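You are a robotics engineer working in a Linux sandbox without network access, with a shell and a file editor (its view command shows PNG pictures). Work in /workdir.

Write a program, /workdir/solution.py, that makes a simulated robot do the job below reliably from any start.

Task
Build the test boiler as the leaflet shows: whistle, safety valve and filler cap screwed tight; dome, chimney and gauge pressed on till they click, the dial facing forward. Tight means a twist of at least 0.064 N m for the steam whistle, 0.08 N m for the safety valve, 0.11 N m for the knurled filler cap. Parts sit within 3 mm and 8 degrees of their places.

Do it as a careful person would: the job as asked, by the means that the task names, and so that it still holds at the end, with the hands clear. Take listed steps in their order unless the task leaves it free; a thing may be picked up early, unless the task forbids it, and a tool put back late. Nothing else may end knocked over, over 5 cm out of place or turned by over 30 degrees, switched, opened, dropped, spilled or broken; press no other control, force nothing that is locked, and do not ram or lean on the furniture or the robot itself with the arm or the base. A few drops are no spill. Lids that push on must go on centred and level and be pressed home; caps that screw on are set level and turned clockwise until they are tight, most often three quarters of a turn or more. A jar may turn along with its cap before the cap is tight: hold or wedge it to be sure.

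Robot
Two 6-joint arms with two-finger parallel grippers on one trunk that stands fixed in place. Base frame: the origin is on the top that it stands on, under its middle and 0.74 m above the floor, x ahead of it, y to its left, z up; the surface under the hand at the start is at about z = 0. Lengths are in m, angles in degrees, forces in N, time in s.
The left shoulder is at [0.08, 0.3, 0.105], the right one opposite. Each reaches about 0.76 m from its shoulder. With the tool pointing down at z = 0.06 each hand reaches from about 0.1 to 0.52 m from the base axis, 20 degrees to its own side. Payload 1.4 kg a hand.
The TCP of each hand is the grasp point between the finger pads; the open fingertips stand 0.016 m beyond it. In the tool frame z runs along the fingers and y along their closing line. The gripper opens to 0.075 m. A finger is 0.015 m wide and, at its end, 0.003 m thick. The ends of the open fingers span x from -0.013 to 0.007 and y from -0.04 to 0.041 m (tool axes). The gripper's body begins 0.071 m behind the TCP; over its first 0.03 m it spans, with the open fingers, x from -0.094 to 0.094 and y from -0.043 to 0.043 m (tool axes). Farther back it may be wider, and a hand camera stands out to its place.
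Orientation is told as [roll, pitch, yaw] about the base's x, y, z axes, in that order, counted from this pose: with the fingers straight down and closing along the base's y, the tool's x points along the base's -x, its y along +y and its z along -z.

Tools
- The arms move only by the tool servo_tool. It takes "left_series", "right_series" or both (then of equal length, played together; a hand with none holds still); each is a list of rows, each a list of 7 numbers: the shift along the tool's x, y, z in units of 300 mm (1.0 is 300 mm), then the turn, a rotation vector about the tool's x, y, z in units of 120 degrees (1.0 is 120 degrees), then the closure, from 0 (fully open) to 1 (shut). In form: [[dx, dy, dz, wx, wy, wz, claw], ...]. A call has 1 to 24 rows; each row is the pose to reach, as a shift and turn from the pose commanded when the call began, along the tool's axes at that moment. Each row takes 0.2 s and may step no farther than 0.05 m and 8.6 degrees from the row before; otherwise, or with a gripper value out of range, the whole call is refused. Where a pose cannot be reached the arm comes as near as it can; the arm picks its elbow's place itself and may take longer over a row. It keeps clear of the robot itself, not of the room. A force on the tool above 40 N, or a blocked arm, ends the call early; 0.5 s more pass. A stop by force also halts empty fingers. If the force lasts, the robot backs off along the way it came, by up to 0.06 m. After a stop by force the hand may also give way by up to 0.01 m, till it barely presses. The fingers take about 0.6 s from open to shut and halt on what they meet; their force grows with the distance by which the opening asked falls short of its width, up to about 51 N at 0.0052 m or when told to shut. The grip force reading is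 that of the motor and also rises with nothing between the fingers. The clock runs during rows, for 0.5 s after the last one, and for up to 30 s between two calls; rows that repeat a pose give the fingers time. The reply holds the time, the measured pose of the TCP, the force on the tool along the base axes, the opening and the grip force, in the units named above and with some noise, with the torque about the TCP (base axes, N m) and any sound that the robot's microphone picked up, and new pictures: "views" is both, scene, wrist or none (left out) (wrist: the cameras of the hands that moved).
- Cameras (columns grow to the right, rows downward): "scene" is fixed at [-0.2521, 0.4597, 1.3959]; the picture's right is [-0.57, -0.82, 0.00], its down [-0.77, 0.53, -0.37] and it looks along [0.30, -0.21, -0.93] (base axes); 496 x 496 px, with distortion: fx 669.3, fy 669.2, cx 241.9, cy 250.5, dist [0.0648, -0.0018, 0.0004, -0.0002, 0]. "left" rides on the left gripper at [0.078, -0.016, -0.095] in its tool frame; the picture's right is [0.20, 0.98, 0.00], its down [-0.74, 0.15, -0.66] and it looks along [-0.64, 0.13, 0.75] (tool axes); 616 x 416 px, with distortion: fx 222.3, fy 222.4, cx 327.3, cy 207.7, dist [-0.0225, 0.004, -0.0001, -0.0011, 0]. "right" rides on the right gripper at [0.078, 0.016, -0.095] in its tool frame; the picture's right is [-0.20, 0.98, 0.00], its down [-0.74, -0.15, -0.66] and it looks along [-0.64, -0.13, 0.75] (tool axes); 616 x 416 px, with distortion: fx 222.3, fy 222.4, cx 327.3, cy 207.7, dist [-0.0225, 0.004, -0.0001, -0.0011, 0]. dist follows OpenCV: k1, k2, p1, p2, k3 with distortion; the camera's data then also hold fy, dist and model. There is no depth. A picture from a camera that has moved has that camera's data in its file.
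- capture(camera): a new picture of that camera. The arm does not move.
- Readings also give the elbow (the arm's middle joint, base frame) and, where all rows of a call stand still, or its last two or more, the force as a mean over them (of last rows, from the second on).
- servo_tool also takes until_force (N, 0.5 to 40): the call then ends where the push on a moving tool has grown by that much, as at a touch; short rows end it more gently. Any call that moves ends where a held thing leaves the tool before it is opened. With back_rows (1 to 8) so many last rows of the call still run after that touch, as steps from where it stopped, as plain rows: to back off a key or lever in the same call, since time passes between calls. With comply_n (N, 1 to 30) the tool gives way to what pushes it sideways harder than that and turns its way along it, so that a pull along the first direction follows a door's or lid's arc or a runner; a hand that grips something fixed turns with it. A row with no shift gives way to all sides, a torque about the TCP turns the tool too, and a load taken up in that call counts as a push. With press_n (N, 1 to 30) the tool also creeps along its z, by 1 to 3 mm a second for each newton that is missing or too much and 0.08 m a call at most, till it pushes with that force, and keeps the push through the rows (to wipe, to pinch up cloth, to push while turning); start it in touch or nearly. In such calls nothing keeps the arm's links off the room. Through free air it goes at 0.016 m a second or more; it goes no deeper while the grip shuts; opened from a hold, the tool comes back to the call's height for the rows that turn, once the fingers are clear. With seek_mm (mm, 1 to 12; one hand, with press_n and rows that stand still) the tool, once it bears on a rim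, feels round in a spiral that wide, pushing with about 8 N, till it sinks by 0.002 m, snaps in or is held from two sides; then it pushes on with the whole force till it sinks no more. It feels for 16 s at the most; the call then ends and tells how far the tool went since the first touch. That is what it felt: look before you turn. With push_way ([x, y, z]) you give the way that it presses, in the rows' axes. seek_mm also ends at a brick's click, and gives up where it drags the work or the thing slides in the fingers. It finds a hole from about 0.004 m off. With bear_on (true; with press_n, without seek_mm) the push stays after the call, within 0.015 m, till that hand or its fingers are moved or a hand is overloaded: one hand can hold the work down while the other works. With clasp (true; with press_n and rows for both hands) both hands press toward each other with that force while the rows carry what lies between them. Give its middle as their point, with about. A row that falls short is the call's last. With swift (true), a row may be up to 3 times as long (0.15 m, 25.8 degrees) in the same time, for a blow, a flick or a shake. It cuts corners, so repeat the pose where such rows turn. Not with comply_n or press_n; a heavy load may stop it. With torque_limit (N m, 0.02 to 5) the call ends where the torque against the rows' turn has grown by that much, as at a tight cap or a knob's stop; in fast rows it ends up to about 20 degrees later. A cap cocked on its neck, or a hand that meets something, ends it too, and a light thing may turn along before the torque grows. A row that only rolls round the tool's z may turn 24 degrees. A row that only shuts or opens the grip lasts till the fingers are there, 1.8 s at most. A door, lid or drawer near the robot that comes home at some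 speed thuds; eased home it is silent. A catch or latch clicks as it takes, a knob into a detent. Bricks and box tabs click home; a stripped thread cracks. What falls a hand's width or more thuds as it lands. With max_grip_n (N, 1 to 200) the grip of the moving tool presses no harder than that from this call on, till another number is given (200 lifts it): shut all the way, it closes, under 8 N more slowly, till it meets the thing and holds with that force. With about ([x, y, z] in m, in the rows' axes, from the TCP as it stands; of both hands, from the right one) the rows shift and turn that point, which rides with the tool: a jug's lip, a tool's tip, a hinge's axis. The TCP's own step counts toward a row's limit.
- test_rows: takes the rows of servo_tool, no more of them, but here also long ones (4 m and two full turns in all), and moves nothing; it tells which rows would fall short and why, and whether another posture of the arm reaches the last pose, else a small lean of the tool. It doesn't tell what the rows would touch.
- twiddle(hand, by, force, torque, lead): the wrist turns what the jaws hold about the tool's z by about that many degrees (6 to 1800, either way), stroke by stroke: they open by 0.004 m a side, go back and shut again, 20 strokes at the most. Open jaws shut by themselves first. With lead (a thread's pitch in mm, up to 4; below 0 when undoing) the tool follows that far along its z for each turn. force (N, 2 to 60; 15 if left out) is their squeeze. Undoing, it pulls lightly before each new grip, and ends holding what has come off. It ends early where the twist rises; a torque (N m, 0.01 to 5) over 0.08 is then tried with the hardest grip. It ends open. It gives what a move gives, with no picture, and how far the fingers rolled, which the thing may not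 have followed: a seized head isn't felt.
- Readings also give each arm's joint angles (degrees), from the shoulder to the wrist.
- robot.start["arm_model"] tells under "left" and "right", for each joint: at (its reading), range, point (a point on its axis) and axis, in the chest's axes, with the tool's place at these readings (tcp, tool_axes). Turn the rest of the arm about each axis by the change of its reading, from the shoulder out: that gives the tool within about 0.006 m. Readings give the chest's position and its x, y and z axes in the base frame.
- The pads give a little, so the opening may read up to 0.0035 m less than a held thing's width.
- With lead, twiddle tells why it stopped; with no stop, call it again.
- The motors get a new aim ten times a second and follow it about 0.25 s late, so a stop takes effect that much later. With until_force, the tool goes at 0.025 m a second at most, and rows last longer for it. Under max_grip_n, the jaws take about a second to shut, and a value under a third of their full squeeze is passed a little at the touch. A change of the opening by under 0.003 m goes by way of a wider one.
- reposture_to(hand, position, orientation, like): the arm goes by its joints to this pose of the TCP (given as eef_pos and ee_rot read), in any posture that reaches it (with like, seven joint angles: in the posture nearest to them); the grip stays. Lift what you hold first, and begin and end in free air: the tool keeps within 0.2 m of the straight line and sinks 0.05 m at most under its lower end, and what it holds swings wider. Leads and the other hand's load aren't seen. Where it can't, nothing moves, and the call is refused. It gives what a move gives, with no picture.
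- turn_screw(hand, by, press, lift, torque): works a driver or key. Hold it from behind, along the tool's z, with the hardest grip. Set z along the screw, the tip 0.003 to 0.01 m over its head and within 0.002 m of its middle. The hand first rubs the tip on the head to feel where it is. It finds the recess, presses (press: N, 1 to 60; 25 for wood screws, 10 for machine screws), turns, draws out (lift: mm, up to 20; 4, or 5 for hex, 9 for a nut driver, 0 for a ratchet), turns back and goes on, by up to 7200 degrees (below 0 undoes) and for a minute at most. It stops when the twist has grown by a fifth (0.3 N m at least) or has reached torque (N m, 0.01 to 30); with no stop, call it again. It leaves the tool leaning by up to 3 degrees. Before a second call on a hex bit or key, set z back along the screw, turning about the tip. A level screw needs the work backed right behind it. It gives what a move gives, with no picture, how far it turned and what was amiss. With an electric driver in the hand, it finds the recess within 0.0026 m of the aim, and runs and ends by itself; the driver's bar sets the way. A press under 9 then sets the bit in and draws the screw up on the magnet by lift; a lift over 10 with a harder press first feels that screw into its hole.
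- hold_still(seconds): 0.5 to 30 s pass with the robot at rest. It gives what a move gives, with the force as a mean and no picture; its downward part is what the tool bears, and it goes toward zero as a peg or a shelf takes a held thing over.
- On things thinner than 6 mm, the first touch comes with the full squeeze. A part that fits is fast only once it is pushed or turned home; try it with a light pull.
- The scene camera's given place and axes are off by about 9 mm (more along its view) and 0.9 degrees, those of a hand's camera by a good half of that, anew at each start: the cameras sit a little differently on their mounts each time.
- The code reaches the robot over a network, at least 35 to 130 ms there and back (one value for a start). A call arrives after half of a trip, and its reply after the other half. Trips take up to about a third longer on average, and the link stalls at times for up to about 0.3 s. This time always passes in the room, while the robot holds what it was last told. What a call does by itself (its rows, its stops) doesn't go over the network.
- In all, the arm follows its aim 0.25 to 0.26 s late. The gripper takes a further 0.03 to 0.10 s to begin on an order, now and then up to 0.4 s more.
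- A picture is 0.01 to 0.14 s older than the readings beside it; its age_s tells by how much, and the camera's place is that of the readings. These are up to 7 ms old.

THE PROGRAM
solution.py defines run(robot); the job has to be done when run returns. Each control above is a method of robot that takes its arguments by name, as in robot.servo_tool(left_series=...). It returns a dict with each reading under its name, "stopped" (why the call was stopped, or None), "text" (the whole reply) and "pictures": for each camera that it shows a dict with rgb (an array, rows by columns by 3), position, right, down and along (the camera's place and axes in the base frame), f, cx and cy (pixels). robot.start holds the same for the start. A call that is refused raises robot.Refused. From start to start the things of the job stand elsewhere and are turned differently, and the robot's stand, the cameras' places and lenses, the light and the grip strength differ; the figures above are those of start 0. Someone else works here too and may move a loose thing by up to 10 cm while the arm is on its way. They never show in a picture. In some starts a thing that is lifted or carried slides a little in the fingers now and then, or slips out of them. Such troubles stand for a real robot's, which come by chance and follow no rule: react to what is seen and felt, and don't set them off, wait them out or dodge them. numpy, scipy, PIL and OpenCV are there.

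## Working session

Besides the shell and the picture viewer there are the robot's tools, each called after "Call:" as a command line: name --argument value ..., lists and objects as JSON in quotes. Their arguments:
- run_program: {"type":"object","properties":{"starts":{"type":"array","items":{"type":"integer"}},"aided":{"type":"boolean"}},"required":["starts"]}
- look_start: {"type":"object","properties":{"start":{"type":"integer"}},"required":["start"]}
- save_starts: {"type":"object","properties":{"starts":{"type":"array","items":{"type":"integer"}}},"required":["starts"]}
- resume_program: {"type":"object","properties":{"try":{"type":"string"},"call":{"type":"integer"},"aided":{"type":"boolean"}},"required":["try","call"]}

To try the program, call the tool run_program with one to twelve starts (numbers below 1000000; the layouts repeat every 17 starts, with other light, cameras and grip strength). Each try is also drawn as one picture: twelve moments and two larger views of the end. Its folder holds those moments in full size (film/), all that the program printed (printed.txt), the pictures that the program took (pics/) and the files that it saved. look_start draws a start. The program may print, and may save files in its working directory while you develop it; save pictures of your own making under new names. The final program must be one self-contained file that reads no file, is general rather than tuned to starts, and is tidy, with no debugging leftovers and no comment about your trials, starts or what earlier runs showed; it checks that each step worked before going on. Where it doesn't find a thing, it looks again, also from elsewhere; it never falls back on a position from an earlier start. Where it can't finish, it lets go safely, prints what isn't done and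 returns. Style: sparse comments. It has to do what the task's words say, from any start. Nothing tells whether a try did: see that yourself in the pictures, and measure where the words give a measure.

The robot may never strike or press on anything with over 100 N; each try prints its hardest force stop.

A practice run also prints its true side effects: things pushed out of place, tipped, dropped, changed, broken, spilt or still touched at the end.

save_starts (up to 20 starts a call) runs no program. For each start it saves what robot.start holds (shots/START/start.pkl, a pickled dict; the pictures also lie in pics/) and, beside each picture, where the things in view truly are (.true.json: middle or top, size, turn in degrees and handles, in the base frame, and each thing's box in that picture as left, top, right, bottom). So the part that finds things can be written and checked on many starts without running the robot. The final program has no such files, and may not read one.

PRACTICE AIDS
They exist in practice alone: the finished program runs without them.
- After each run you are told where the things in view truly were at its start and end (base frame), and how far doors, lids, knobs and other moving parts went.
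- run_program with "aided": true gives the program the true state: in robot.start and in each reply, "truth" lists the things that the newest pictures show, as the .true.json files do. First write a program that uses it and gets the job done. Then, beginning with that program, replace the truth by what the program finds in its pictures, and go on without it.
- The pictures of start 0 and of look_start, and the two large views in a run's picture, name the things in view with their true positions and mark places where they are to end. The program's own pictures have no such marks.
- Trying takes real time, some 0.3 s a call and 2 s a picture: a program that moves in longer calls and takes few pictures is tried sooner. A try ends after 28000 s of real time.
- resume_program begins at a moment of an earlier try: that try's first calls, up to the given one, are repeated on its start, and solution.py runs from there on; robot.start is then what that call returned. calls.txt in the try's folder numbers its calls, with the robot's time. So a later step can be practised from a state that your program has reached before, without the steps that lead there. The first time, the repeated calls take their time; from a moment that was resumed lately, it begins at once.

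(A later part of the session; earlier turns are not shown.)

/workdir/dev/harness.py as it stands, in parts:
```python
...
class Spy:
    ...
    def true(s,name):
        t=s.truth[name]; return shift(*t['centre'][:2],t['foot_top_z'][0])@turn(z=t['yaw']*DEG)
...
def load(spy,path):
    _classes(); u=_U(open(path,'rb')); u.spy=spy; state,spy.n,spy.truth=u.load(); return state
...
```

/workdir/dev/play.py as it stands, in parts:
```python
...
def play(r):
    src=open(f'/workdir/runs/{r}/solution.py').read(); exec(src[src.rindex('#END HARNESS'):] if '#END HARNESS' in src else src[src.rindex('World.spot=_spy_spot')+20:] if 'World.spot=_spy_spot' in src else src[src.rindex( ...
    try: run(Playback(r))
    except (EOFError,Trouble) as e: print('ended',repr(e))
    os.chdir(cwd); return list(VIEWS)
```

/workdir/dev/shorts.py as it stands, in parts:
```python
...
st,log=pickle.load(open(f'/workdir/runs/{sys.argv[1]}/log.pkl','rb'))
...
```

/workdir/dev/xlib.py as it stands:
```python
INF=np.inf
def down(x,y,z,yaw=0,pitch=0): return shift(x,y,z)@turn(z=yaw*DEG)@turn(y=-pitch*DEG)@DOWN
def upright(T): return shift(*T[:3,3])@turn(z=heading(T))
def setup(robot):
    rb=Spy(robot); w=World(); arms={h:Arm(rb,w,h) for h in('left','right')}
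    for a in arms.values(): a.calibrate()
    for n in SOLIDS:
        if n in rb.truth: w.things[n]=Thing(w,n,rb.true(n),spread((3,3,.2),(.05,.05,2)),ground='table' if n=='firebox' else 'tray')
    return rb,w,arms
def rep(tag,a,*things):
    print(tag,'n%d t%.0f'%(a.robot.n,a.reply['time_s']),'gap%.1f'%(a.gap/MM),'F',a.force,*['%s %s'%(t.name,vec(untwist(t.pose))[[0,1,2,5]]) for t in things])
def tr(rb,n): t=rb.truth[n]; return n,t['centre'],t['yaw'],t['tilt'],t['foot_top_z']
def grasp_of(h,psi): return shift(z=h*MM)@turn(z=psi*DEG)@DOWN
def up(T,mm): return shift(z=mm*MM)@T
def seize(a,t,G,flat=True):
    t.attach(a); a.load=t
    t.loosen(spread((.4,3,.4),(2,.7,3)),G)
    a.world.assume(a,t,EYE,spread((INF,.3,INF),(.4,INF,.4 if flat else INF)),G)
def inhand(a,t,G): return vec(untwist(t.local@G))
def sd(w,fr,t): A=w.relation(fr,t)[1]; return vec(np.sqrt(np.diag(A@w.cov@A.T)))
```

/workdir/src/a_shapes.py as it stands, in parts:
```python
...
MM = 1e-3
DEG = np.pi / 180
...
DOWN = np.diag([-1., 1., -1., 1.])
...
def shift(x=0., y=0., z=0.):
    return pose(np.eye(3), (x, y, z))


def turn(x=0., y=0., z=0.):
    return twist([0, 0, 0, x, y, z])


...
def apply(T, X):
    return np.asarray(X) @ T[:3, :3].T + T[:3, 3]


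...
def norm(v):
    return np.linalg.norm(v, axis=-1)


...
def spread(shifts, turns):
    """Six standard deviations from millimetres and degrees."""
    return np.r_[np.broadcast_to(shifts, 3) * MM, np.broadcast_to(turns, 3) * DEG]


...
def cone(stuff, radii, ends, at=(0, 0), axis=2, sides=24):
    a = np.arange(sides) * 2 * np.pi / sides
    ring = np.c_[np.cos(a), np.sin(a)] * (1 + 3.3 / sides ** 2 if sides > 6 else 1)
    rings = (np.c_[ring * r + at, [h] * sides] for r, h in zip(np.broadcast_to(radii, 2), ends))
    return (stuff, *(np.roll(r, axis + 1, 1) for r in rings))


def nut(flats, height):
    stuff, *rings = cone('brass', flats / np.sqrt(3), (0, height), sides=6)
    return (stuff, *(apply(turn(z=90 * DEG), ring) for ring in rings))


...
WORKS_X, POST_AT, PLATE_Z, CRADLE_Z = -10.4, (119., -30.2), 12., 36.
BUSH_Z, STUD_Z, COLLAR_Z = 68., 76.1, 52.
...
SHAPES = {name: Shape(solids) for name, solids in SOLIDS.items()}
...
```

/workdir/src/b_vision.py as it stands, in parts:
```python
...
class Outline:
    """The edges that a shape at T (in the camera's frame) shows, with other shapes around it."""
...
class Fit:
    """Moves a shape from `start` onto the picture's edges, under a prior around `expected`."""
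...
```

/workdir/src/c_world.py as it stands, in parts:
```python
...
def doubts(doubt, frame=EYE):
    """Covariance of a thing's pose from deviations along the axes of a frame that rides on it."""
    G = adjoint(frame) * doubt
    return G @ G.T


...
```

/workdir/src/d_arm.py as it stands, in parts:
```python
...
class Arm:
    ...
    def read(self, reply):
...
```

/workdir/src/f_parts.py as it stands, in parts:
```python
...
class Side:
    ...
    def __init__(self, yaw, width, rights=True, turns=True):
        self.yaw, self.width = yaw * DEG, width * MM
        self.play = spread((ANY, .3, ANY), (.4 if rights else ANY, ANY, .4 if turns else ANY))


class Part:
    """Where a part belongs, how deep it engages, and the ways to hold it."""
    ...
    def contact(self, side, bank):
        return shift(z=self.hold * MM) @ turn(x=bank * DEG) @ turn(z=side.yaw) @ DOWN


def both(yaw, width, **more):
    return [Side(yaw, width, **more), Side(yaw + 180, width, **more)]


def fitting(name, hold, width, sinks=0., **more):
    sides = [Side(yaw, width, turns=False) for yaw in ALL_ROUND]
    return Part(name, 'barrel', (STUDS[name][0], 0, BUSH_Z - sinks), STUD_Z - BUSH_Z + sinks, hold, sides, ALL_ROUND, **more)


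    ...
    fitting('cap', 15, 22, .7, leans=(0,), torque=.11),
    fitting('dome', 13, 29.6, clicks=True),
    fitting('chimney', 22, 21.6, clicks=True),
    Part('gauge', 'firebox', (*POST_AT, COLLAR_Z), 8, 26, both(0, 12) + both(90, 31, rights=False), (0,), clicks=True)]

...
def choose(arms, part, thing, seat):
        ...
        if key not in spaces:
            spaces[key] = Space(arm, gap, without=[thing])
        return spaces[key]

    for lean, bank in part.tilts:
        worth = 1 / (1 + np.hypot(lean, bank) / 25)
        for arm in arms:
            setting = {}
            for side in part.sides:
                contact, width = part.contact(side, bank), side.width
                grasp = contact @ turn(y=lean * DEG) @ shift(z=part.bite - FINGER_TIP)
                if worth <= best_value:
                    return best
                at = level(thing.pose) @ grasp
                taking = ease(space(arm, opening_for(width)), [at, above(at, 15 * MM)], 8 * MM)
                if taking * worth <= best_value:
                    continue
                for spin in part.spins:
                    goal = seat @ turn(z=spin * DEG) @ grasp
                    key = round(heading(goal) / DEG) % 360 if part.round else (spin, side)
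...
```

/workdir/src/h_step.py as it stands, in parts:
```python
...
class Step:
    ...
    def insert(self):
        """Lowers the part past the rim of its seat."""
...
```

```bash
cd /workdir; cat dev/harness.py dev/x11.py dev/play.py dev/t6.py dev/ed.py dev/mont.py dev/shorts.py; ls runs; du -sh runs
```

```text
# ---- dev harness
import pickle, time, sys
np.set_printoptions(suppress=True,linewidth=200,precision=2)
NAMES={'ceramic burner':'burner','copper boiler barrel':'barrel','steam whistle':'whistle','safety valve':'valve','knurled filler cap':'cap','brass steam dome':'dome','black chimney':'chimney','pressure gauge':'gauge','boiler firebox':'firebox','boiler leaflet':'leaflet'}
def vec(v): return (np.asarray(v)/spread(1,1)).round(2)
def slim(r,dt):
    r=dict(r,real=dt)
    if r.get('pictures'): r['pictures']={k:dict(p,rgb=cv2.imencode('.jpg',p['rgb'],[cv2.IMWRITE_JPEG_QUALITY,97,cv2.IMWRITE_JPEG_SAMPLING_FACTOR,cv2.IMWRITE_JPEG_SAMPLING_FACTOR_444])[1]) for k,p in r['pictures'].items()}
    return r
def fat(r):
    if r.get('pictures'): r=dict(r,pictures={k:dict(p,rgb=cv2.imdecode(p['rgb'],1) if p['rgb'].ndim<3 else p['rgb']) for k,p in r['pictures'].items()})
    return r
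class Spy:
    def __init__(s,robot):
        s.robot=robot; s.start=robot.start; s.Refused=robot.Refused; s.n=0; s.log=[]; s.truth={}; s.note(robot.start); s.tag=''
    def note(s,r):
        for t in r.get('truth') or []:
            s.truth[NAMES.get(t['name'],t['name'])]=t
    def __getattr__(s,k):
        if k.startswith('__'): raise AttributeError(k)
        f=getattr(s.robot,k)
        def call(**kw):
            t0=time.time(); r=f(**kw); s.n+=1; s.note(r); s.log.append((k,kw,slim(r,time.time()-t0),s.tag)); return r
        return call
    def true(s,name):
        t=s.truth[name]; return shift(*t['centre'][:2],t['foot_top_z'][0])@turn(z=t['yaw']*DEG)
    def dump(s): pickle.dump((s.start,s.log),open('log.pkl','wb'))
def overlay(arm,name=None,s=3,crop=None,gamma=.7):
    pic=arm.picture; view=inv(arm.camera.pose); items=[(t.shape,view@t.pose) for t in arm.world.things.values()]+[(arm.fingers(),inv(arm.camera.local))]
    im=cv2.resize((255*(pic.rgb[...,::-1]/255.)**gamma).astype(np.uint8),None,fx=s,fy=s,interpolation=cv2.INTER_CUBIC)
    for k,(m,T) in enumerate(items):
        o=Outline(pic,m,T,items[:k]+items[k+1:])
        for p in ((o.pixels[::2]+.5)*s-.5).round().astype(int): im[p[1]:p[1]+1+(s>3),p[0]:p[0]+1+(s>3)]=(0,255,0)
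    if crop: im=im[crop[2]*s:crop[3]*s,crop[0]*s:crop[1]*s]
    if name: cv2.imwrite(name+'.png',im)
    return im
def fs(fits): return ' '.join('[%.2f n%d s%.1f%s]'%(f.score,f.count,getattr(f,'surprise',-1),(' g%.2f'%f.gain if hasattr(f,'gain') else '')+(' JOLT' if f.jolted else '')+('' if f.good else ' BAD')) for f in fits)
class _P(pickle.Pickler):
    def persistent_id(s,o): return 'spy' if isinstance(o,Spy) else None
class _U(pickle.Unpickler):
    def persistent_load(s,k): return s.spy
def _classes():
    import types
    m=sys.modules.setdefault('solmod',types.ModuleType('solmod'))
    for k,v in list(globals().items()):
        if isinstance(v,type) and v.__module__ in (globals().get('__name__'),'builtins','solmod') and k in ('Shape','Picture','Outline','Fit','Thing','World','Chain','Arm','Job','Trouble','Part','Planner','Scout','Step','Side','Plan','Space'):
            v.__module__='solmod'; setattr(m,k,v)
def save(spy,state,name):
    flush()
    _classes(); _P(open(name+'.ck','wb')).dump((state,spy.n,spy.truth)); LINES.append('checkpoint %s call %d'%(name,spy.n))
def load(spy,path):
    _classes(); u=_U(open(path,'rb')); u.spy=spy; state,spy.n,spy.truth=u.load(); return state
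LINES=[]
def dbg(who,*a):
    arm=who if isinstance(who,Arm) else getattr(who,'arm',None)
    head='n%d t%.0f %s g%.1f F%s'%(arm.robot.n,arm.reply['time_s'],arm.name[0],arm.gap/MM,arm.force.round().astype(int)) if arm else ''
    LINES.append(' '.join(map(str,(head,)+a)))
    if arm: arm.robot.tag=a[0]
def flush(): open('dbg.txt','w').write('\n'.join(LINES)+'\n')
def truly(rb,*ns): dbg(None,'TRUE',*['%s %s yaw %s tilt %s z %s |'%(n,rb.truth[n]['centre'],rb.truth[n]['yaw'],rb.truth[n]['tilt'],rb.truth[n]['foot_top_z']) for n in ns])
def aided_job(robot):
    rb=Spy(robot); job=Job(rb); w=job.world
    for n in SOLIDS:
        if n in rb.truth: w.things[n]=Thing(w,n,rb.true(n),spread((3,3,.2),(.05,.05,2)),ground='table' if n in('firebox','leaflet') else 'tray')
    return rb,job
def extra(r):
    return [l for l in r['text'].split('\n') if not l.startswith(('left_','right_','chest','time_s','left joints','right joints','head pan','stops so far'))]
VIEWS=[]
_spot=World.spot
def _spy_spot(self,picture,camera,thing,extras=(),**kw):
    fit=_spot(self,picture,camera,thing,extras,**kw); view=inv(camera.pose)
    VIEWS.append(dict(pic=picture,name=thing.name,T=fit.T,Tf=view@thing.pose,cam=camera.pose,ground=thing.ground,score=fit.score,n=camera.parent.robot.n if camera.parent else 0,held=isinstance(thing.parent,Arm),
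        others=[(t.shape,view@t.pose) for t in self.things.values() if t is not thing]+list(extras)))
    return fit
#END HARNESS
def run(robot):
    t0=time.time(); rb,job=aided_job(robot); P={p.name:p for p in PARTS}
    order='burner barrel dome chimney gauge' if int(abs(rb.truth['chimney']['yaw']))%2 else 'barrel valve cap'
    try:
        for n in order.split():
            part=P[n]
            s=job.plan(part); dbg(s,'PLAN',part.name,vec(untwist(s.grasp)),s.spin/DEG,'real %.0f'%(time.time()-t0))
            s.carry_out()
    except Trouble as e: print('trouble',e)
    finally: rb.dump(); flush(); print('real %.0f cpu %.0f'%(time.time()-t0,time.process_time()))
# replays a run's logged replies through a program (the run's own tail with the current src); usage: play(run, tail)
import os,pickle,glob
exec(open('/workdir/dev/sfit.py').read())
class Playback:
    Refused=Exception
    def __init__(s,run): s.start,s.log=pickle.load(open(f'/workdir/runs/{run}/log.pkl','rb')); s.k=0
    def __getattr__(s,name):
        def call(**kw):
            if name=='test_rows': return dict(text='ok')
            k=s.k
            if name=='capture':
                while k<len(s.log) and s.log[k][0]!='capture': k+=1
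                if k>=len(s.log): raise EOFError
                r=[e[2] for e in s.log[:k] if 'left_ee_rot' in e[2]]
                if r and k>s.k:
                    for a in ARMS: a.read(r[-1])
                s.k=k+1; return fat(s.log[k][2])
            while k<len(s.log) and s.log[k][0]=='test_rows': k+=1
            if k>=len(s.log): raise EOFError
            if s.log[k][0]=='capture': return [e[2] for e in s.log[:k] if 'left_ee_rot' in e[2]][-1]
            s.k=k+1; return s.log[k][2]
        return call
ARMS=[]
_read=Arm.read
def _r(s,reply):
    if s not in ARMS: ARMS.append(s)
    _read(s,reply)
Arm.read=_r
def play(r):
    src=open(f'/workdir/runs/{r}/solution.py').read(); exec(src[src.rindex('#END HARNESS'):] if '#END HARNESS' in src else src[src.rindex('World.spot=_spy_spot')+20:] if 'World.spot=_spy_spot' in src else src[src.rindex('def run(robot)'):],globals()); cwd=os.getcwd(); os.chdir('/tmp'); ARMS.clear(); VIEWS.clear(); LINES.clear(); World.spot=_spy_spot
    try: run(Playback(r))
    except (EOFError,Trouble) as e: print('ended',repr(e))
    os.chdir(cwd); return list(VIEWS)
exec(open('/workdir/dev/t1.py').read().split("if __name__")[0])
import json
def offline(i):
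    d='/workdir/shots/%s/'%i; st=pickle.load(open(d+'start.pkl','rb')); T={}
    for f in('scene','left','right'):
        for t in json.load(open(d+'pics/000_%s.true.json'%f))['things']: T[t['name']]=t
    st['truth']=list(T.values()); return aided_job(Fake(st))
if __name__=='__main__':
  for i in map(int,sys.argv[1:]):
    rb,job=offline(i); out=[]; t0=time.time()
    for part in PARTS:
        if part.name not in job.things: out.append(part.name+' unseen'); continue
        th=job.things[part.name]; seat=job.things[part.base].pose@part.seat; p=choose(job.arms,part,th,seat); spin=0
        if p is None: out.append(part.name+' NONE')
        else:
            g=seat@turn(z=p.spin)@p.grasp; spin=p.spin; e=Rotation.from_matrix((inv(p.contact)@p.grasp)[:3,:3]).as_rotvec()[1]
            out.append('%s %s h%d l%d'%(part.name,p.arm.name[0],round(heading(g)/DEG),round(e/DEG)))
        th.local=seat@turn(z=spin)
    print(i,' | '.join(out),'%.0fs'%(time.time()-t0))
def sub(f,a,b):
    f='/workdir/'+f; s=open(f).read(); assert s.count(a)==1,(f,a,s.count(a)); open(f,'w').write(s.replace(a,b))
def cut(f,a,b,new):
    f='/workdir/'+f; s=open(f).read(); assert s.count(a)==1,(f,a,s.count(a)); i=s.index(a); j=s.index(b,i+1) if b else len(s); open(f,'w').write(s[:i]+new+s[j:])
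import cv2,numpy as np
def mont(ims,cols,out,scale=1,labels=None):
    ims=[cv2.resize(i,None,fx=scale,fy=scale,interpolation=cv2.INTER_CUBIC if scale>1 else cv2.INTER_AREA) if scale!=1 else i.copy() for i in ims]
    H=max(i.shape[0] for i in ims); W=max(i.shape[1] for i in ims); rows=-(-len(ims)//cols)
    M=np.zeros((H*rows,W*cols,3),np.uint8)
    for k,i in enumerate(ims):
        y,x=k//cols*H,k%cols*W; M[y:y+i.shape[0],x:x+i.shape[1]]=i
        cv2.putText(M,str(labels[k] if labels else k),(x+3,y+14),0,.5,(255,255,0),1)
    cv2.imwrite(out,M)
def zoom(rgb,x0,x1,y0,y1,s=3,gamma=1.,grid=20):
    im=(255*(rgb[y0:y1,x0:x1,::-1]/255.)**gamma).astype(np.uint8)
    im=cv2.resize(im,None,fx=s,fy=s,interpolation=cv2.INTER_CUBIC)
    if grid:
      for x in range(-(-x0//grid)*grid,x1,grid):
        cv2.putText(im,str(x),(int((x-x0+.5)*s)-10,im.shape[0]-3),0,.35,(0,255,255))
        for y in range(-(-y0//grid)*grid,y1,grid): cv2.circle(im,(int((x-x0+.5)*s),int((y-y0+.5)*s)),1,(0,255,0),-1)
      for y in range(-(-y0//grid)*grid,y1,grid): cv2.putText(im,str(y),(0,int((y-y0+.5)*s)+4),0,.35,(0,255,255))
    return im
import pickle,sys,re
st,log=pickle.load(open(f'/workdir/runs/{sys.argv[1]}/log.pkl','rb'))
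for i,(k,kw,r,t) in enumerate(log):
    if k in('capture','test_rows'): continue
    ex=[l for l in r['text'].split('\n') if not l.startswith(('left_','right_','chest','time_s','left joints','right joints','head pan','stops so far'))]
    if ex:
        h=kw.get('hand') or ('left' if 'left_series' in kw else 'right'); print(i+1,k,t,len(kw.get(h+'_series',[])),r[h+'_joint angles'],' '.join(ex)[:400])
002_start5
004_start0
005_start0
006_start0
007_start0
008_start0
009_start0
010_start0
011_start0
012_start0
013_start0
013_start5
014_start5
015_start5
016_start0
017_start0
018_start17
019_start0
020_start0
020_start5
021_start0
022_start0
023_start0
024_start0
024_start5
025_start0
025_start11
025_start13
025_start2
025_start5
025_start8
3.1G	runs
```

View /workdir/start0/pics/000_scene.png

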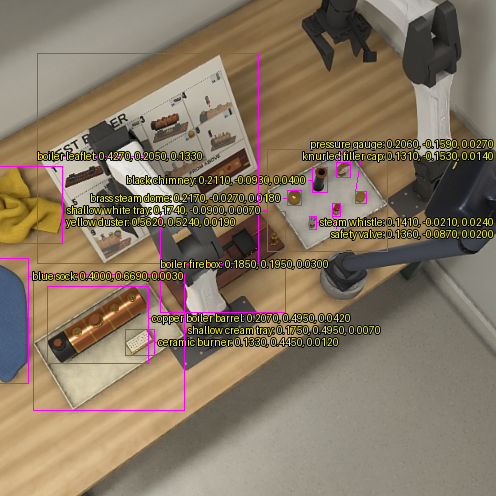

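```bash
cd /workdir; ls runs/025_start2 runs/024_start0 runs/025_start0/film; cat runs/025_start2/dbg.txt | cut -c1-220 | head -90; sed -n '/    def hover/,/    def lower/p' runs/024_start0/solution.py
```

```text
runs/024_start0:
barrel_done.ck
barrel_done.png
barrel_hover.ck
barrel_in.ck
barrel_in.png
burner_done.ck
burner_done.png
burner_hover.ck
burner_in.ck
burner_in.png
calls.txt
dbg.txt
film.png
printed.txt
solution.py
valve_hover.ck
whistle_done.ck
whistle_done.png
whistle_hover.ck
whistle_in.ck
whistle_in.png

runs/025_start0/film:
00_0s.png
01_19s.png
02_56s.png
03_70s.png
04_89s.png
05_107s.png
06_140s.png
07_168s.png
08_198s.png
09_220s.png
10_261s.png
11_306s.png

runs/025_start2:
barrel_done.ck
barrel_done.png
barrel_hover.ck
barrel_in.ck
barrel_in.png
calls.txt
dbg.txt
film
film.png
log.pkl
pics
printed.txt
solution.py
n0 t0 l g75.1 F[ 0 -1 -1] PLAN barrel [  0.     1.55  41.96 162.    -0.     0.  ] 0.0 real 2
n4 t8 l g75.1 F[-2 -2 -3] travelled [ 1.71 -1.67 -0.68  0.3   0.14  0.25]
n5 t8 l g75.1 F[-2 -2 -3] approach [0.36 n1345 s1.4] [-14.14 -16.7   77.15  -1.94  -2.36  -1.09]
n7 t12 l g75.1 F[0 0 2] approach [0.37 n1366 s1.7] [ 0.9  -7.48 18.07  0.22 -0.07 -0.37]
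n9 t15 l g75.1 F[0 1 2] approach [0.30 n1430 s2.0] [ 0.91 -2.14  9.4  -0.42  0.09  0.07]
n14 t33 l g75.1 F[1 0 0] at [0.34 n1301 s3.8] [ 0.09  0.96 -2.61  0.35  0.07 -0.05]
n16 t35 l g55.8 F[ 0  0 -2] held [0.36 n1249 s1.6] [ 0.22 -0.   -2.97  1.02  0.44 -0.15]
 TRUE barrel [0.207, 0.494, 0.059] yaw -90.0 tilt 0 z [0.02, 0.097] |
n20 t42 l g55.8 F[ 2  0 -5] travelled [ 1.19 -0.13 -0.79  0.09  0.09 -0.2 ]
n21 t42 l g55.8 F[ 2  0 -5] look [0.00 n0 s0.0 BAD] [0.39 n1264 s0.5 g-0.00] off [-1.22 64.57 21.11 -0.09  0.02 -0.21] hand [ 0.22 -0.   -2.97  1.02  0.44 -0.15]
n23 t46 l g55.8 F[ 2  0 -4] travelled [-1.08 -0.26 -0.17  0.27  0.14 -0.16]
n24 t46 l g55.8 F[ 2  0 -4] look [0.62 n382 s1.8] [0.38 n1259 s0.9 g0.00] off [-1.44  2.45 23.15  5.76  0.65 -0.29] hand [ 0.23 -0.   -2.97  1.04  0.46 -0.14]
n26 t50 l g55.8 F[ 0  0 -4] look [0.48 n465 s1.4] [0.36 n1265 s0.7 g0.00] off [ 1.67 -0.68 11.66 -0.09  0.01  0.15] hand [ 0.21  0.   -2.93  1.04  0.46 -0.14]
checkpoint barrel_hover call 26
n27 t54 l g55.8 F[ 1 -1 -3] hover [-0.28 -2.25  8.62 -0.49  0.1   0.36]
n28 t71 l g55.8 F[ 0 -5  2] felt [ 3.85 -3.72  4.1  -2.39 -5.12  0.97] ['the left tool went since the first touch: [0.0003, -0.0011, -0.0022]']
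n29 t71 l g55.8 F[ 0 -5  2] look [0.52 n610 s1.1] [0.35 n1217 s0.9 g0.21 JOLT] off [ 2.48 -4.44  3.15 -2.46 -2.77  0.1 ] hand [ 0.58 -0.1  -2.45  0.88 -2.26 -0.13]
 TRUE barrel [0.182, 0.206, 0.081] yaw -90.0 tilt 3 z [0.04, 0.122] |
 TRUE barrel [0.182, 0.206, 0.081] yaw -90.0 tilt 3 z [0.04, 0.122] | firebox [0.185, 0.195, 0.03] yaw -90.0 tilt 0 z [0.0, 0.06] |
checkpoint barrel_in call 29
n30 t77 l g55.8 F[3 0 2] lowered [ 1.54 -5.25  2.15 -1.35 -0.98 -1.21]
n31 t77 l g55.8 F[3 0 2] look [0.45 n466 s1.9] [0.35 n1236 s0.4 g0.13 JOLT] off [ 2.61 -4.6   3.18 -1.35 -2.27 -0.8 ] hand [ 0.54 -0.14 -2.69  0.8  -1.05 -0.14]
n37 t96 l g65.8 F[ 0  0 -1] look [0.66 n373 s3.2] [0.41 n1262 s3.2 g0.20 JOLT] off [  4.18  -5.21   4.44 -10.81  -1.62  -1.21] hand 
 TRUE barrel [0.186, 0.205, 0.077] yaw -91.0 tilt 11 z [0.035, 0.12] | firebox [0.185, 0.195, 0.03] yaw -90.0 tilt 0 z [0.0, 0.06] |
checkpoint barrel_done call 37
n37 t96 l g65.8 F[ 0  0 -1] PLAN valve [   0.      0.     29.     23.49 -178.46   -0.  ] 29.999999999999996 real 132
n43 t110 l g31.7 F[-1  0  2] travelled [-11.99  10.56 -25.95   0.75  -3.67  -1.74]
n44 t110 l g31.7 F[-1  0  2] approach [0.33 n212 s3.4] [-21.29  -2.4   -7.46   0.45  -6.19  -0.77]
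n46 t113 l g31.7 F[ 0 -6  0] approach [0.29 n210 s2.8] [-8.16 -1.68 -4.09 -0.41 -2.99 -1.44]
n48 t114 l g31.7 F[ 0 -5  1] approach [0.43 n204 s0.9] [-2.48 -2.11  7.6   0.65 -0.13 -0.06]
n54 t132 l g31.7 F[0 3 0] at [0.35 n217 s0.8] [-3.04 -0.16 -4.67 -0.07 -0.98  0.06]
n56 t134 l g16.4 F[ 0  2 -1] held [0.38 n204 s0.9] [-2.73  0.18 -4.9   0.14 -0.9  -0.07]
 TRUE valve [0.137, -0.114, 0.039] yaw -101.0 tilt 1 z [0.023, 0.055] |
n60 t143 l g16.1 F[ 2 -2  2] travelled [1.21 0.41 2.51 0.34 1.03 0.  ]
n61 t143 l g16.1 F[ 2 -2  2] look [0.30 n1622 s2.6 g0.08 JOLT] [0.41 n195 s1.1 g0.09 JOLT] off [  7.11  -0.87  36.4    6.44 -12.33  -0.12] hand [-2.36  0.17 -3.51  0.09 -5.91 -0.25]
    def hover(self, aside):
        """Joint angles above and below the rim, which differ at the shoulder alone for a fitting."""
        arm, depth = self.arm, self.part.depth
        goal = shift(*aside) @ self.target(depth - MM)
        if not (self.part.torque or self.part.clicks):
            return arm.need(above(goal, 4 * MM)), arm.need(above(goal, -3 * MM))
        q = arm.need(goal)
        T, J = arm.bent(q, arm.slack)
        rise = np.eye(6)[1] / (T[2, :3] @ (J[:3, 1] + np.cross(J[3:, 1], self.thing.local[:3, 3])))
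        return q + 3.5 * MM * rise, q - 3 * MM * rise

    def align(self, aside):
        arm = self.arm
        for _ in range(4):
            q = self.hover(aside)[0]
            if arm.miss(arm.bent(q, np.zeros(6))[0]) > 3 * MM:
                arm.follow([q])
            arm.dither(q)
            self.look()
            off = between(arm.pose @ self.thing.local, arm.bent(self.hover(aside)[0], np.zeros(6))[0] @ self.thing.local)
            dbg(self, 'align', vec(off))  #DBG
            if norm(off[:2]) < .3 * MM:
                break

    def insert(self):
        """Lowers the part past the rim of its seat; where it lands on the rim, it is lifted and tried a little aside."""
        arm, depth = self.arm, self.part.depth
        for aside in PROBES:
            self.align(aside)
            above_rim, below_rim = self.hover(aside)
            goal = arm.q + below_rim - above_rim
            arm.drive([arm.q + (goal - arm.q) * k / 4 for k in range(1, 5)], free=False)
            self.look()
            if self.offset()[2] < depth - 2.8 * MM:
                return
            self.world.assume(self.base, self.thing, above(self.seat(), depth - .7 * MM), spread((ANY, ANY, .5), ANY))
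            arm.move(self.target(depth + 3 * MM), free=False)
        raise Trouble(f'the {self.part.name} does not go in')

    def lower(self, height):
```

```bash
cd /workdir; cat dev/sfit.py | head -60; cat dev/t1.py; cat /tmp/a.py; ls runs/025_start2/pics | head -50 | tr '\n' ' '
```

```text
exec(open('/workdir/dev/an.py').read())
class P(dict):
    __getattr__=dict.__getitem__
def sfit(build,p0,views,free=None,widths=(2,1.5,1,.8,.7,.7),sd=2.):
    """views: dict(pic,T,ground,others,[prior sd6],[arg]); pose per view free"""
    p=dict(p0); free=list(p0 if free is None else free); nf=len(free)
    for width in widths:
        terms=[]; cache={}
        for v in views:
            a=v.get('arg',())
            if a not in cache:
                m=Shape(build(P(p),*a)); cache[a]=m,[(Shape(build(P({**p,k:p[k]+1e-3}),*a),m.counts).points-m.points)/1e-3 for k in free]
            m,dX=cache[a]; v['shape']=m; v.setdefault('T0',v['T'])
            o=Outline(v['pic'],m,v['T'],v.get('others',()),v['ground']); at,w=o.peaks(int(2*width+2))
            Js=np.stack([((v['pic'].project(apply(v['T'],o.points+d[o.index]*1e-2))-o.pixels)*o.across).sum(1)/1e-2 for d in dX],1)
            terms.append((at,w,np.c_[Js,np.einsum('nij,ni->nj',o.flow(),o.across)]))
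        N=nf+6*len(views); x=np.zeros(N)
        pw=np.concatenate([[1/sd**2]*nf]+[1/v.get('prior',spread(10,3))**2 for v in views]); x0=np.concatenate([[p[k]-p0[k] for k in free]]+[between(v['T0'],v['T']) for v in views])
        for it in range(5):
            H=np.diag(pw); b=-pw*x0
            for j,(at,w,J) in enumerate(terms):
                ix=np.r_[:nf,nf+6*j:nf+6*j+6]; r,hit=pull(at,w,J@x[ix],width); k=hit/(hit+.15)*.3/min(width,2)**2
                H[np.ix_(ix,ix)]+=J.T@(J*k[:,None]); b[ix]+=J.T@(k*r); views[j]['score']=hit.mean()
            x=np.linalg.solve(H,b)
        for j,k in enumerate(free): p[k]+=x[j]
        for j,v in enumerate(views): v['T']=v['T']@twist(x[nf+6*j:nf+6*j+6])
    err=np.sqrt(np.diag(np.linalg.inv(H))[:nf])
    print(', '.join('%s=%.2f'%(k,p[k])+('(%.1f)'%e if e>.25 else '') for k,e in zip(free,err))); print('scores',np.array([v['score'] for v in views]))
    return p
def draw(v,s=4,pad=10,gamma=.7,dots=True):
    pic=v['pic']; o=Outline(pic,v['shape'],v['T'],v.get('others',()),v['ground'])
    im=cv2.resize((255*(pic.rgb[...,::-1]/255.)**gamma).astype(np.uint8),None,fx=s,fy=s,interpolation=cv2.INTER_CUBIC)
    if dots:
        for p in ((o.pixels[::2]+.5)*s-.5).round().astype(int): im[p[1]:p[1]+2,p[0]:p[0]+2]=(0,255,0)
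    lo=np.maximum(o.pixels.min(0)-pad,0).astype(int)*s; hi=(o.pixels.max(0)+pad).astype(int)*s
    return im[lo[1]:hi[1],lo[0]:hi[0]]
def replay(run,fn,state=None):
    """feeds a log's readings and pictures to a fresh filter; fn(arm,k,tag,world,truth) at each picture"""
    st,log=pickle.load(open(f'/workdir/runs/{run}/log.pkl','rb')); rb,w,arms=state or setup(Fake(st))
    for k,(name,kw,r,tag) in enumerate(log):
        rb.note(r)
        if name=='capture':
            a=arms[kw['camera']]; a.picture=Picture(r['pictures'][a.name]); a.picture.hidden[305:]=True; fn(a,k+1,tag,w,rb)
        elif 'left_ee_rot' in r:
            for a in arms.values():
                q=a.q; a.read(r); a.slack=np.clip(a.slack+(a.q-q)/BACKLASH,-1,1)
    return w,arms
exec(open('/workdir/dev/xlib.py').read())
import sys; exec(''.join(open(f).read() for f in sorted(__import__('glob').glob('/workdir/src/[a-z]_*.py')))+open('/workdir/dev/harness.py').read())
sys.path.insert(0,'/workdir/dev'); from mont import *
class Fake:
    Refused=Exception
    def __init__(s,st): s.start=st
if __name__=='__main__':
  _,fp=pickle.load(open('/workdir/dev/fing_fit.pkl','rb'))
  for i in range(0,12):
    rb=Fake(pickle.load(open(f'/workdir/shots/{i}/start.pkl','rb'))); w=World()
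    for h in('left','right'):
        t=time.time(); a=Arm(rb,w,h); f=a.calibrate(); print(i,h,fs([f]),vec(between(a.camera.local,inv(fp[i,h]['T']))),vec(np.sqrt(np.diag(w.cov)[a.camera.slot])),round(time.time()-t,2))
exec(open('/workdir/dev/play.py').read())
ims=[]
for r in sys.argv[1:]:
    V=[v for v in play(r) if v['held'] and v['name'] not in('barrel','burner')]
    for v in V[:4]:
        v['shape']=SHAPES[v['name']]; v['T']=v['Tf']=V[0]['Tf'] if v['name']==V[0]['name'] else v['Tf']
        pic=v['pic']; o=Outline(pic,v['shape'],v['T'],v['others'],v['ground']); s=5
        im=cv2.resize((255*(pic.rgb[...,::-1]/255.)**.7).astype(np.uint8),None,fx=s,fy=s,interpolation=cv2.INTER_CUBIC)
        for p in ((o.pixels[::2]+.5)*s-.5).round().astype(int): im[p[1]:p[1]+2,p[0]:p[0]+2]=(0,255,0)
        x,y=((o.pixels.min(0)+o.pixels.max(0))/2).astype(int); ims.append(im[(y-40)*s:(y+40)*s,(x-28)*s:(x+28)*s])
mont(ims,4,'/workdir/v/a.png')
000_left.json 000_left.png 000_right.json 000_right.png 000_scene.json 000_scene.png 006_left.json 006_left.png 009_left.json 009_left.png 011_left.json 011_left.png 019_left.json 019_left.png 021_left.json 021_left.png 027_left.json 027_left.png 031_left.json 031_left.png 033_left.json 033_left.png 038_left.json 038_left.png 041_left.json 041_left.png 049_left.json 049_left.png 058_left.json 058_left.png 061_left.json 061_left.png 063_left.json 063_left.png 071_left.json 071_left.png 073_left.json 073_left.png 079_left.json 079_left.png 
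```

```bash
cd /workdir; sed -i "s/not in('barrel','burner')/not in('barrel','burner','fingers')/; s/for v in V\[:4\]/for v in V[:3]+[v for v in V if v['name']=='cap'][:0]/; s/mont(ims,4/mont(ims,3/" /tmp/a.py; cp /tmp/a.py dev/inhand.py; time python3 dev/inhand.py 025_start2 025_start11 2>&1 | tail -5; grep -l valve runs/025*/dbg.txt
```

```text
trouble the left arm finds no way to its goal
real 19 cpu 34
trouble the right arm finds no way to its goal
real 39 cpu 105
runs/025_start13/dbg.txt
runs/025_start2/dbg.txt
runs/025_start5/dbg.txt
real	0m58.673s
user	1m40.671s
sys	0m4.892s
```

View /workdir/v/a.png

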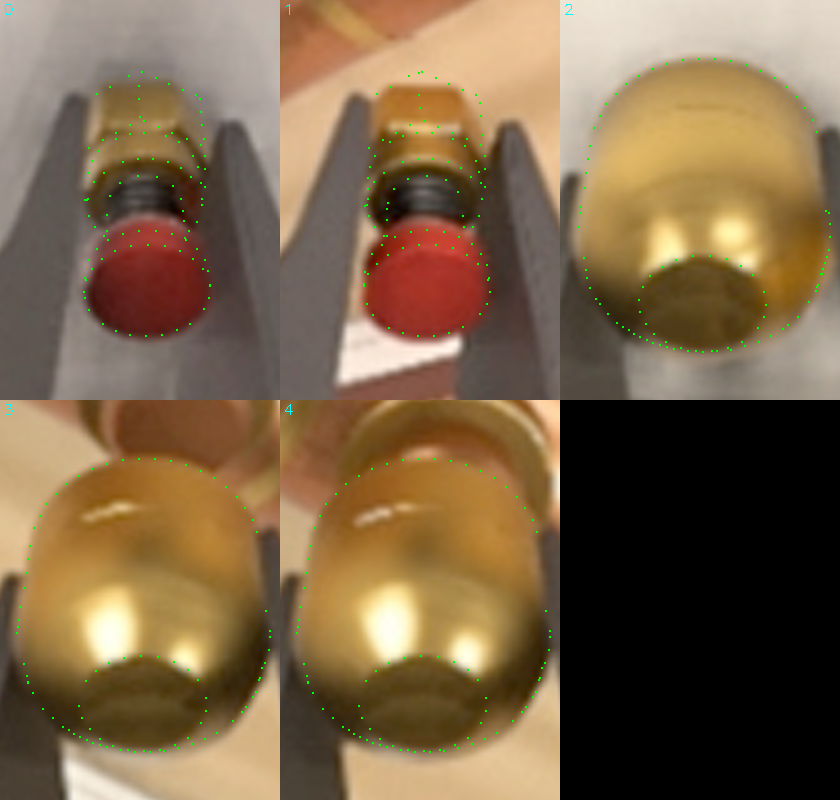

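```bash
cd /workdir; cat > /tmp/b.py <<'E'
exec(open('/workdir/dev/play.py').read())
out=[]
for r in sys.argv[1:]:
    V=[v for v in play(r) if v['name'] in('valve','cap','whistle','gauge')]
    out+=[dict(v,run=r,rgb=v['pic'].rgb) for v in V]
    for v in V:
        sh=SHAPES[v['name']]; row=[]
        for yaw in range(0,60,10):
            T=v['Tf']@turn(z=yaw*DEG); cov=doubts(spread((1,1,1),(1,1,3)))
            f=Fit(lambda at:Outline(v['pic'],sh,at,v['others'],v['ground']),T,T,cov,(2,1.4,1,.8)); row.append(f.score)
        print(r,v['name'],v['n'],v['held'],'d%.0f'%(norm(v['Tf'][:3,3])/MM),np.array(row))
E
time python3 /tmp/b.py 025_start2 025_start13 025_start5 022_start0 2>&1 | tail -60
```

```text
trouble the left arm finds no way to its goal
real 20 cpu 35
025_start2 valve 42 False d159 [0.34 0.36 0.37 0.41 0.41 0.37]
025_start2 valve 44 False d153 [0.4  0.39 0.39 0.4  0.41 0.39]
025_start2 valve 46 False d159 [0.41 0.42 0.43 0.46 0.45 0.42]
025_start2 valve 52 False d149 [0.35 0.36 0.38 0.41 0.39 0.38]
025_start2 valve 54 True d149 [0.41 0.41 0.43 0.44 0.42 0.41]
025_start2 valve 59 True d151 [0.42 0.39 0.47 0.46 0.42 0.41]
trouble the left arm finds no way to its goal
real 26 cpu 81
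025_start13 valve 42 False d163 [0.38 0.4  0.44 0.47 0.45 0.42]
025_start13 valve 44 False d157 [0.42 0.44 0.45 0.48 0.45 0.41]
025_start13 valve 46 False d149 [0.41 0.42 0.42 0.44 0.44 0.4 ]
025_start13 valve 52 False d144 [0.35 0.38 0.37 0.4  0.4  0.35]
025_start13 valve 54 True d143 [0.33 0.34 0.37 0.4  0.36 0.34]
025_start13 valve 59 True d145 [0.51 0.47 0.5  0.51 0.5  0.5 ]
trouble the right arm finds no way to its goal
real 26 cpu 131
025_start5 valve 44 False d185 [0.52 0.53 0.59 0.62 0.63 0.54]
025_start5 valve 46 False d163 [0.57 0.58 0.62 0.66 0.62 0.62]
025_start5 valve 48 False d154 [0.51 0.53 0.57 0.62 0.59 0.55]
025_start5 valve 50 False d145 [0.47 0.47 0.51 0.57 0.52 0.49]
025_start5 valve 52 True d145 [0.4  0.42 0.49 0.49 0.52 0.46]
025_start5 valve 57 True d145 [0.33 0.38 0.42 0.44 0.45 0.4 ]
025_start5 valve 59 True d145 [0.34 0.32 0.37 0.37 0.39 0.35]
025_start5 valve 62 True d145 [0.31 0.32 0.35 0.38 0.36 0.32]
025_start5 valve 65 True d145 [0.32 0.33 0.36 0.37 0.36 0.32]
025_start5 valve 68 True d144 [0.36 0.35 0.37 0.41 0.37 0.36]
025_start5 valve 71 True d144 [0.4  0.42 0.41 0.42 0.43 0.4 ]
Traceback (most recent call last):
  File "/tmp/b.py", line 4, in <module>
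    V=[v for v in play(r) if v['name'] in('valve','cap','whistle','gauge')]
                  ~~~~^^^
  File "<string>", line 31, in play
  File "<string>", line 32, in run
  File "<string>", line 824, in look
  File "<string>", line 1379, in _spy_spot
  File "<string>", line 518, in spot
AttributeError: 'Thing' object has no attribute 'jolt'
real	1m18.824s
user	2m15.024s
sys	0m4.296s
```

```bash
cd /workdir; cat > /tmp/c.py <<'E'
import pickle,json,numpy as np
for i in range(17):
    d='/workdir/shots/%s/'%i; st=pickle.load(open(d+'start.pkl','rb')); T={}
    for f in('scene','left','right'):
        for t in json.load(open(d+'pics/000_%s.true.json'%f))['things']: T[t['name']]=t
    g=lambda n:(T[n]['centre'][0],T[n]['centre'][1],T[n]['yaw']) if n in T else None
    print(i,st['left_eef_pos'],st['right_eef_pos'],'gauge',g('pressure gauge'),'leaf',g('boiler leaflet'),'fb',g('boiler firebox'))
E
python3 /tmp/c.py; cat dev/xlib.py dev/an.py | cut -c1-200
```

```text
0 [0.3067, 0.2924, 0.1171] [0.4006, -0.2928, 0.1226] gauge (0.206, -0.159, -95.0) leaf (0.427, 0.205, -90.0) fb (0.185, 0.195, -90.0)
1 [0.3066, 0.2928, 0.1437] [0.4004, -0.2919, 0.1224] gauge (0.213, -0.171, -90.0) leaf (0.452, 0.172, -80.0) fb (0.185, 0.195, -90.0)
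2 [0.3063, 0.2934, 0.1173] [0.3992, -0.2933, 0.1239] gauge (0.199, -0.19, -100.0) leaf (0.438, 0.175, -98.0) fb (0.185, 0.195, -90.0)
3 [0.3092, 0.2929, 0.1416] [0.3994, -0.2922, 0.1226] gauge (0.213, -0.171, -90.0) leaf (0.405, 0.199, -88.0) fb (0.185, 0.195, -90.0)
4 [0.3071, 0.2938, 0.1317] [0.3998, -0.293, 0.1236] gauge (0.213, -0.171, -90.0) leaf (0.414, 0.161, -99.0) fb (0.185, 0.195, -90.0)
5 [0.3991, 0.2924, 0.1181] [0.0673, -0.5702, 0.1157] gauge (0.188, -0.58, -112.0) leaf None fb (0.185, -0.205, -90.0)
6 [0.3084, 0.2925, 0.1426] [0.4, -0.2929, 0.1233] gauge (0.213, -0.171, -90.0) leaf (0.452, 0.176, -93.0) fb (0.185, 0.195, -90.0)
7 [0.4004, 0.292, 0.1245] [0.0676, -0.5703, 0.1198] gauge (0.213, -0.571, -90.0) leaf None fb (0.185, -0.205, -90.0)
8 [0.3087, 0.2923, 0.1304] [0.4, -0.293, 0.122] gauge (0.212, -0.178, -91.0) leaf (0.45, 0.193, -104.0) fb (0.185, 0.195, -90.0)
9 [0.3076, 0.2921, 0.1203] [0.3991, -0.292, 0.1227] gauge (0.215, -0.179, -88.0) leaf (0.413, 0.177, -99.0) fb (0.185, 0.195, -90.0)
10 [0.4, 0.2927, 0.1136] [0.0675, -0.5698, 0.1159] gauge (0.208, -0.601, -96.0) leaf None fb (0.185, -0.205, -90.0)
11 [0.4, 0.2934, 0.1254] [0.0681, -0.5691, 0.1178] gauge (0.183, -0.586, -115.0) leaf None fb (0.185, -0.205, -90.0)
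12 [0.3994, 0.2927, 0.1248] [0.0678, -0.5701, 0.1178] gauge (0.2, -0.593, -102.0) leaf None fb (0.185, -0.205, -90.0)
13 [0.3072, 0.2927, 0.122] [0.4005, -0.2925, 0.1234] gauge (0.213, -0.171, -90.0) leaf (0.433, 0.188, -93.0) fb (0.185, 0.195, -90.0)
14 [0.307, 0.2928, 0.1255] [0.3995, -0.2921, 0.1221] gauge (0.21, -0.195, -91.0) leaf (0.441, 0.172, -82.0) fb (0.185, 0.195, -90.0)
15 [0.4001, 0.2923, 0.1242] [0.0675, -0.5689, 0.12] gauge (0.201, -0.593, -102.0) leaf None fb (0.185, -0.205, -90.0)
16 [0.3078, 0.2925, 0.1255] [0.4004, -0.2918, 0.1233] gauge (0.202, -0.154, -101.0) leaf (0.429, 0.171, -98.0) fb (0.185, 0.195, -90.0)
INF=np.inf
def down(x,y,z,yaw=0,pitch=0): return shift(x,y,z)@turn(z=yaw*DEG)@turn(y=-pitch*DEG)@DOWN
def upright(T): return shift(*T[:3,3])@turn(z=heading(T))
def setup(robot):
    rb=Spy(robot); w=World(); arms={h:Arm(rb,w,h) for h in('left','right')}
    for a in arms.values(): a.calibrate()
    for n in SOLIDS:
        if n in rb.truth: w.things[n]=Thing(w,n,rb.true(n),spread((3,3,.2),(.05,.05,2)),ground='table' if n=='firebox' else 'tray')
    return rb,w,arms
def rep(tag,a,*things):
    print(tag,'n%d t%.0f'%(a.robot.n,a.reply['time_s']),'gap%.1f'%(a.gap/MM),'F',a.force,*['%s %s'%(t.name,vec(untwist(t.pose))[[0,1,2,5]]) for t in things])
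def tr(rb,n): t=rb.truth[n]; return n,t['centre'],t['yaw'],t['tilt'],t['foot_top_z']
def grasp_of(h,psi): return shift(z=h*MM)@turn(z=psi*DEG)@DOWN
def up(T,mm): return shift(z=mm*MM)@T
def seize(a,t,G,flat=True):
    t.attach(a); a.load=t
    t.loosen(spread((.4,3,.4),(2,.7,3)),G)
    a.world.assume(a,t,EYE,spread((INF,.3,INF),(.4,INF,.4 if flat else INF)),G)
def inhand(a,t,G): return vec(untwist(t.local@G))
def sd(w,fr,t): A=w.relation(fr,t)[1]; return vec(np.sqrt(np.diag(A@w.cov@A.T)))
exec(open('/workdir/dev/t1.py').read().split("if __name__")[0])
def joints(run,h,first=0,last=999,aim0=None):
    st,log=pickle.load(open(f'/workdir/runs/{run}/log.pkl','rb')); w=World(); a=Arm(Fake(st),w,h); T=a.chain.forward(a.q)[0]; aim=a.q; out=[]
    for k,(name,kw,r,tag) in enumerate(log):
        if name in('capture','test_rows'): continue
        q0=a.q; a.read(r); prev=aim
        if h+'_series' in kw:
            T=T@twist(np.array(kw[h+'_series'][-1][:6])*spread(300,120)); aim=a.chain.inverse(T,a.q,-.1)
        if first<=k+1<=last: print(k+1,name[:5],'%.1f'%r['time_s'],len(kw.get(h+'_series',[])),'dq',(a.q-q0)/DEG,'lag',(aim-a.q)/DEG)
        out.append((a.q,aim))
    return out
```

```bash
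cd /workdir; cat > /tmp/e.py <<'E'
import sys; sys.path.insert(0,'/workdir/dev'); from ed import *
sub('src/a_shapes.py',"""    stuff, *rings = cone('brass', flats / np.sqrt(3), (0, height), sides=6)
    return (stuff, *(apply(turn(z=90 * DEG), ring) for ring in rings))
""","""    return cone('brass', flats / np.sqrt(3), (0, height), sides=6)
""")
sub('src/f_parts.py',"return shift(z=self.hold * MM) @ turn(x=bank * DEG) @ turn(z=side.yaw) @ DOWN","return shift(z=self.hold * MM) @ turn(z=side.yaw) @ turn(x=bank * DEG) @ DOWN")
sub('src/f_parts.py',"""    Part('gauge', 'firebox', (*POST_AT, COLLAR_Z), 8, 26, both(0, 12) + both(90, 31, rights=False), (0,), clicks=True)]""",
"""    Part('gauge', 'firebox', (*POST_AT, COLLAR_Z - .7), 8.7, 29.1, both(0, 12) + both(90, 31, rights=False), (0,),
         banks=(0, 12, -12, 22, -22), clicks=True)]""")
sub('src/f_parts.py',"""            for side in part.sides:
                contact, width""","""            for side in part.sides:
                if bank and side.rights:
                    continue
                contact, width""")
sub('src/f_parts.py',"self.yaw, self.width = yaw * DEG, width * MM","self.yaw, self.width, self.rights = yaw * DEG, width * MM, rights")
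sub('src/f_parts.py',"fitting('dome', 13, 29.6, clicks=True)","fitting('dome', 13, 29.6, .7, clicks=True)")
sub('src/f_parts.py',"fitting('chimney', 22, 21.6, clicks=True)","fitting('chimney', 22, 21.6, .7, clicks=True)")
E
python3 /tmp/e.py; sed -i "s/out.append('%s %s h%d l%d'%(part.name,p.arm.name\[0\],round(heading(g)\/DEG),round(e\/DEG)))/out.append('%s %s h%d l%d b%d w%d'%(part.name,p.arm.name[0],round(heading(g)\/DEG),round(e\/DEG),round(np.arcsin(p.contact[2,1])\/DEG),p.side.width\/MM))/" dev/t6.py; python3 dev/t6.py 0 5 7 11 15
```

```text
0 burner l h-90 l0 b0 w30 | barrel l h90 l0 b18 w56 | whistle l h-45 l0 b0 w12 | valve l h-45 l0 b0 w14 | cap l h-75 l0 b0 w22 | dome l h-15 l0 b0 w29 | chimney l h15 l-10 b0 w21 | gauge l h-90 l-10 b0 w12 7s
5 burner r h90 l0 b0 w30 | barrel r h90 l0 b0 w56 | whistle r h45 l0 b0 w12 | valve r h-15 l0 b0 w14 | cap r h-30 l0 b0 w22 | dome r h15 l0 b0 w29 | chimney r h60 l0 b0 w21 | gauge NONE 4s
7 burner r h90 l0 b0 w30 | barrel r h90 l0 b0 w56 | whistle r h45 l0 b0 w12 | valve r h-15 l0 b0 w14 | cap r h-30 l0 b0 w22 | dome r h15 l0 b0 w29 | chimney r h60 l0 b0 w21 | gauge NONE 4s
11 burner r h90 l0 b0 w30 | barrel r h90 l0 b0 w56 | whistle r h45 l0 b0 w12 | valve r h30 l0 b0 w14 | cap r h-30 l0 b0 w22 | dome r h15 l0 b0 w29 | chimney r h60 l0 b0 w21 | gauge NONE 4s
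15 burner r h90 l0 b0 w30 | barrel r h90 l0 b0 w56 | whistle r h45 l0 b0 w12 | valve r h30 l0 b0 w14 | cap r h-30 l0 b0 w22 | dome r h15 l0 b0 w29 | chimney r h60 l0 b0 w21 | gauge NONE 4s
```

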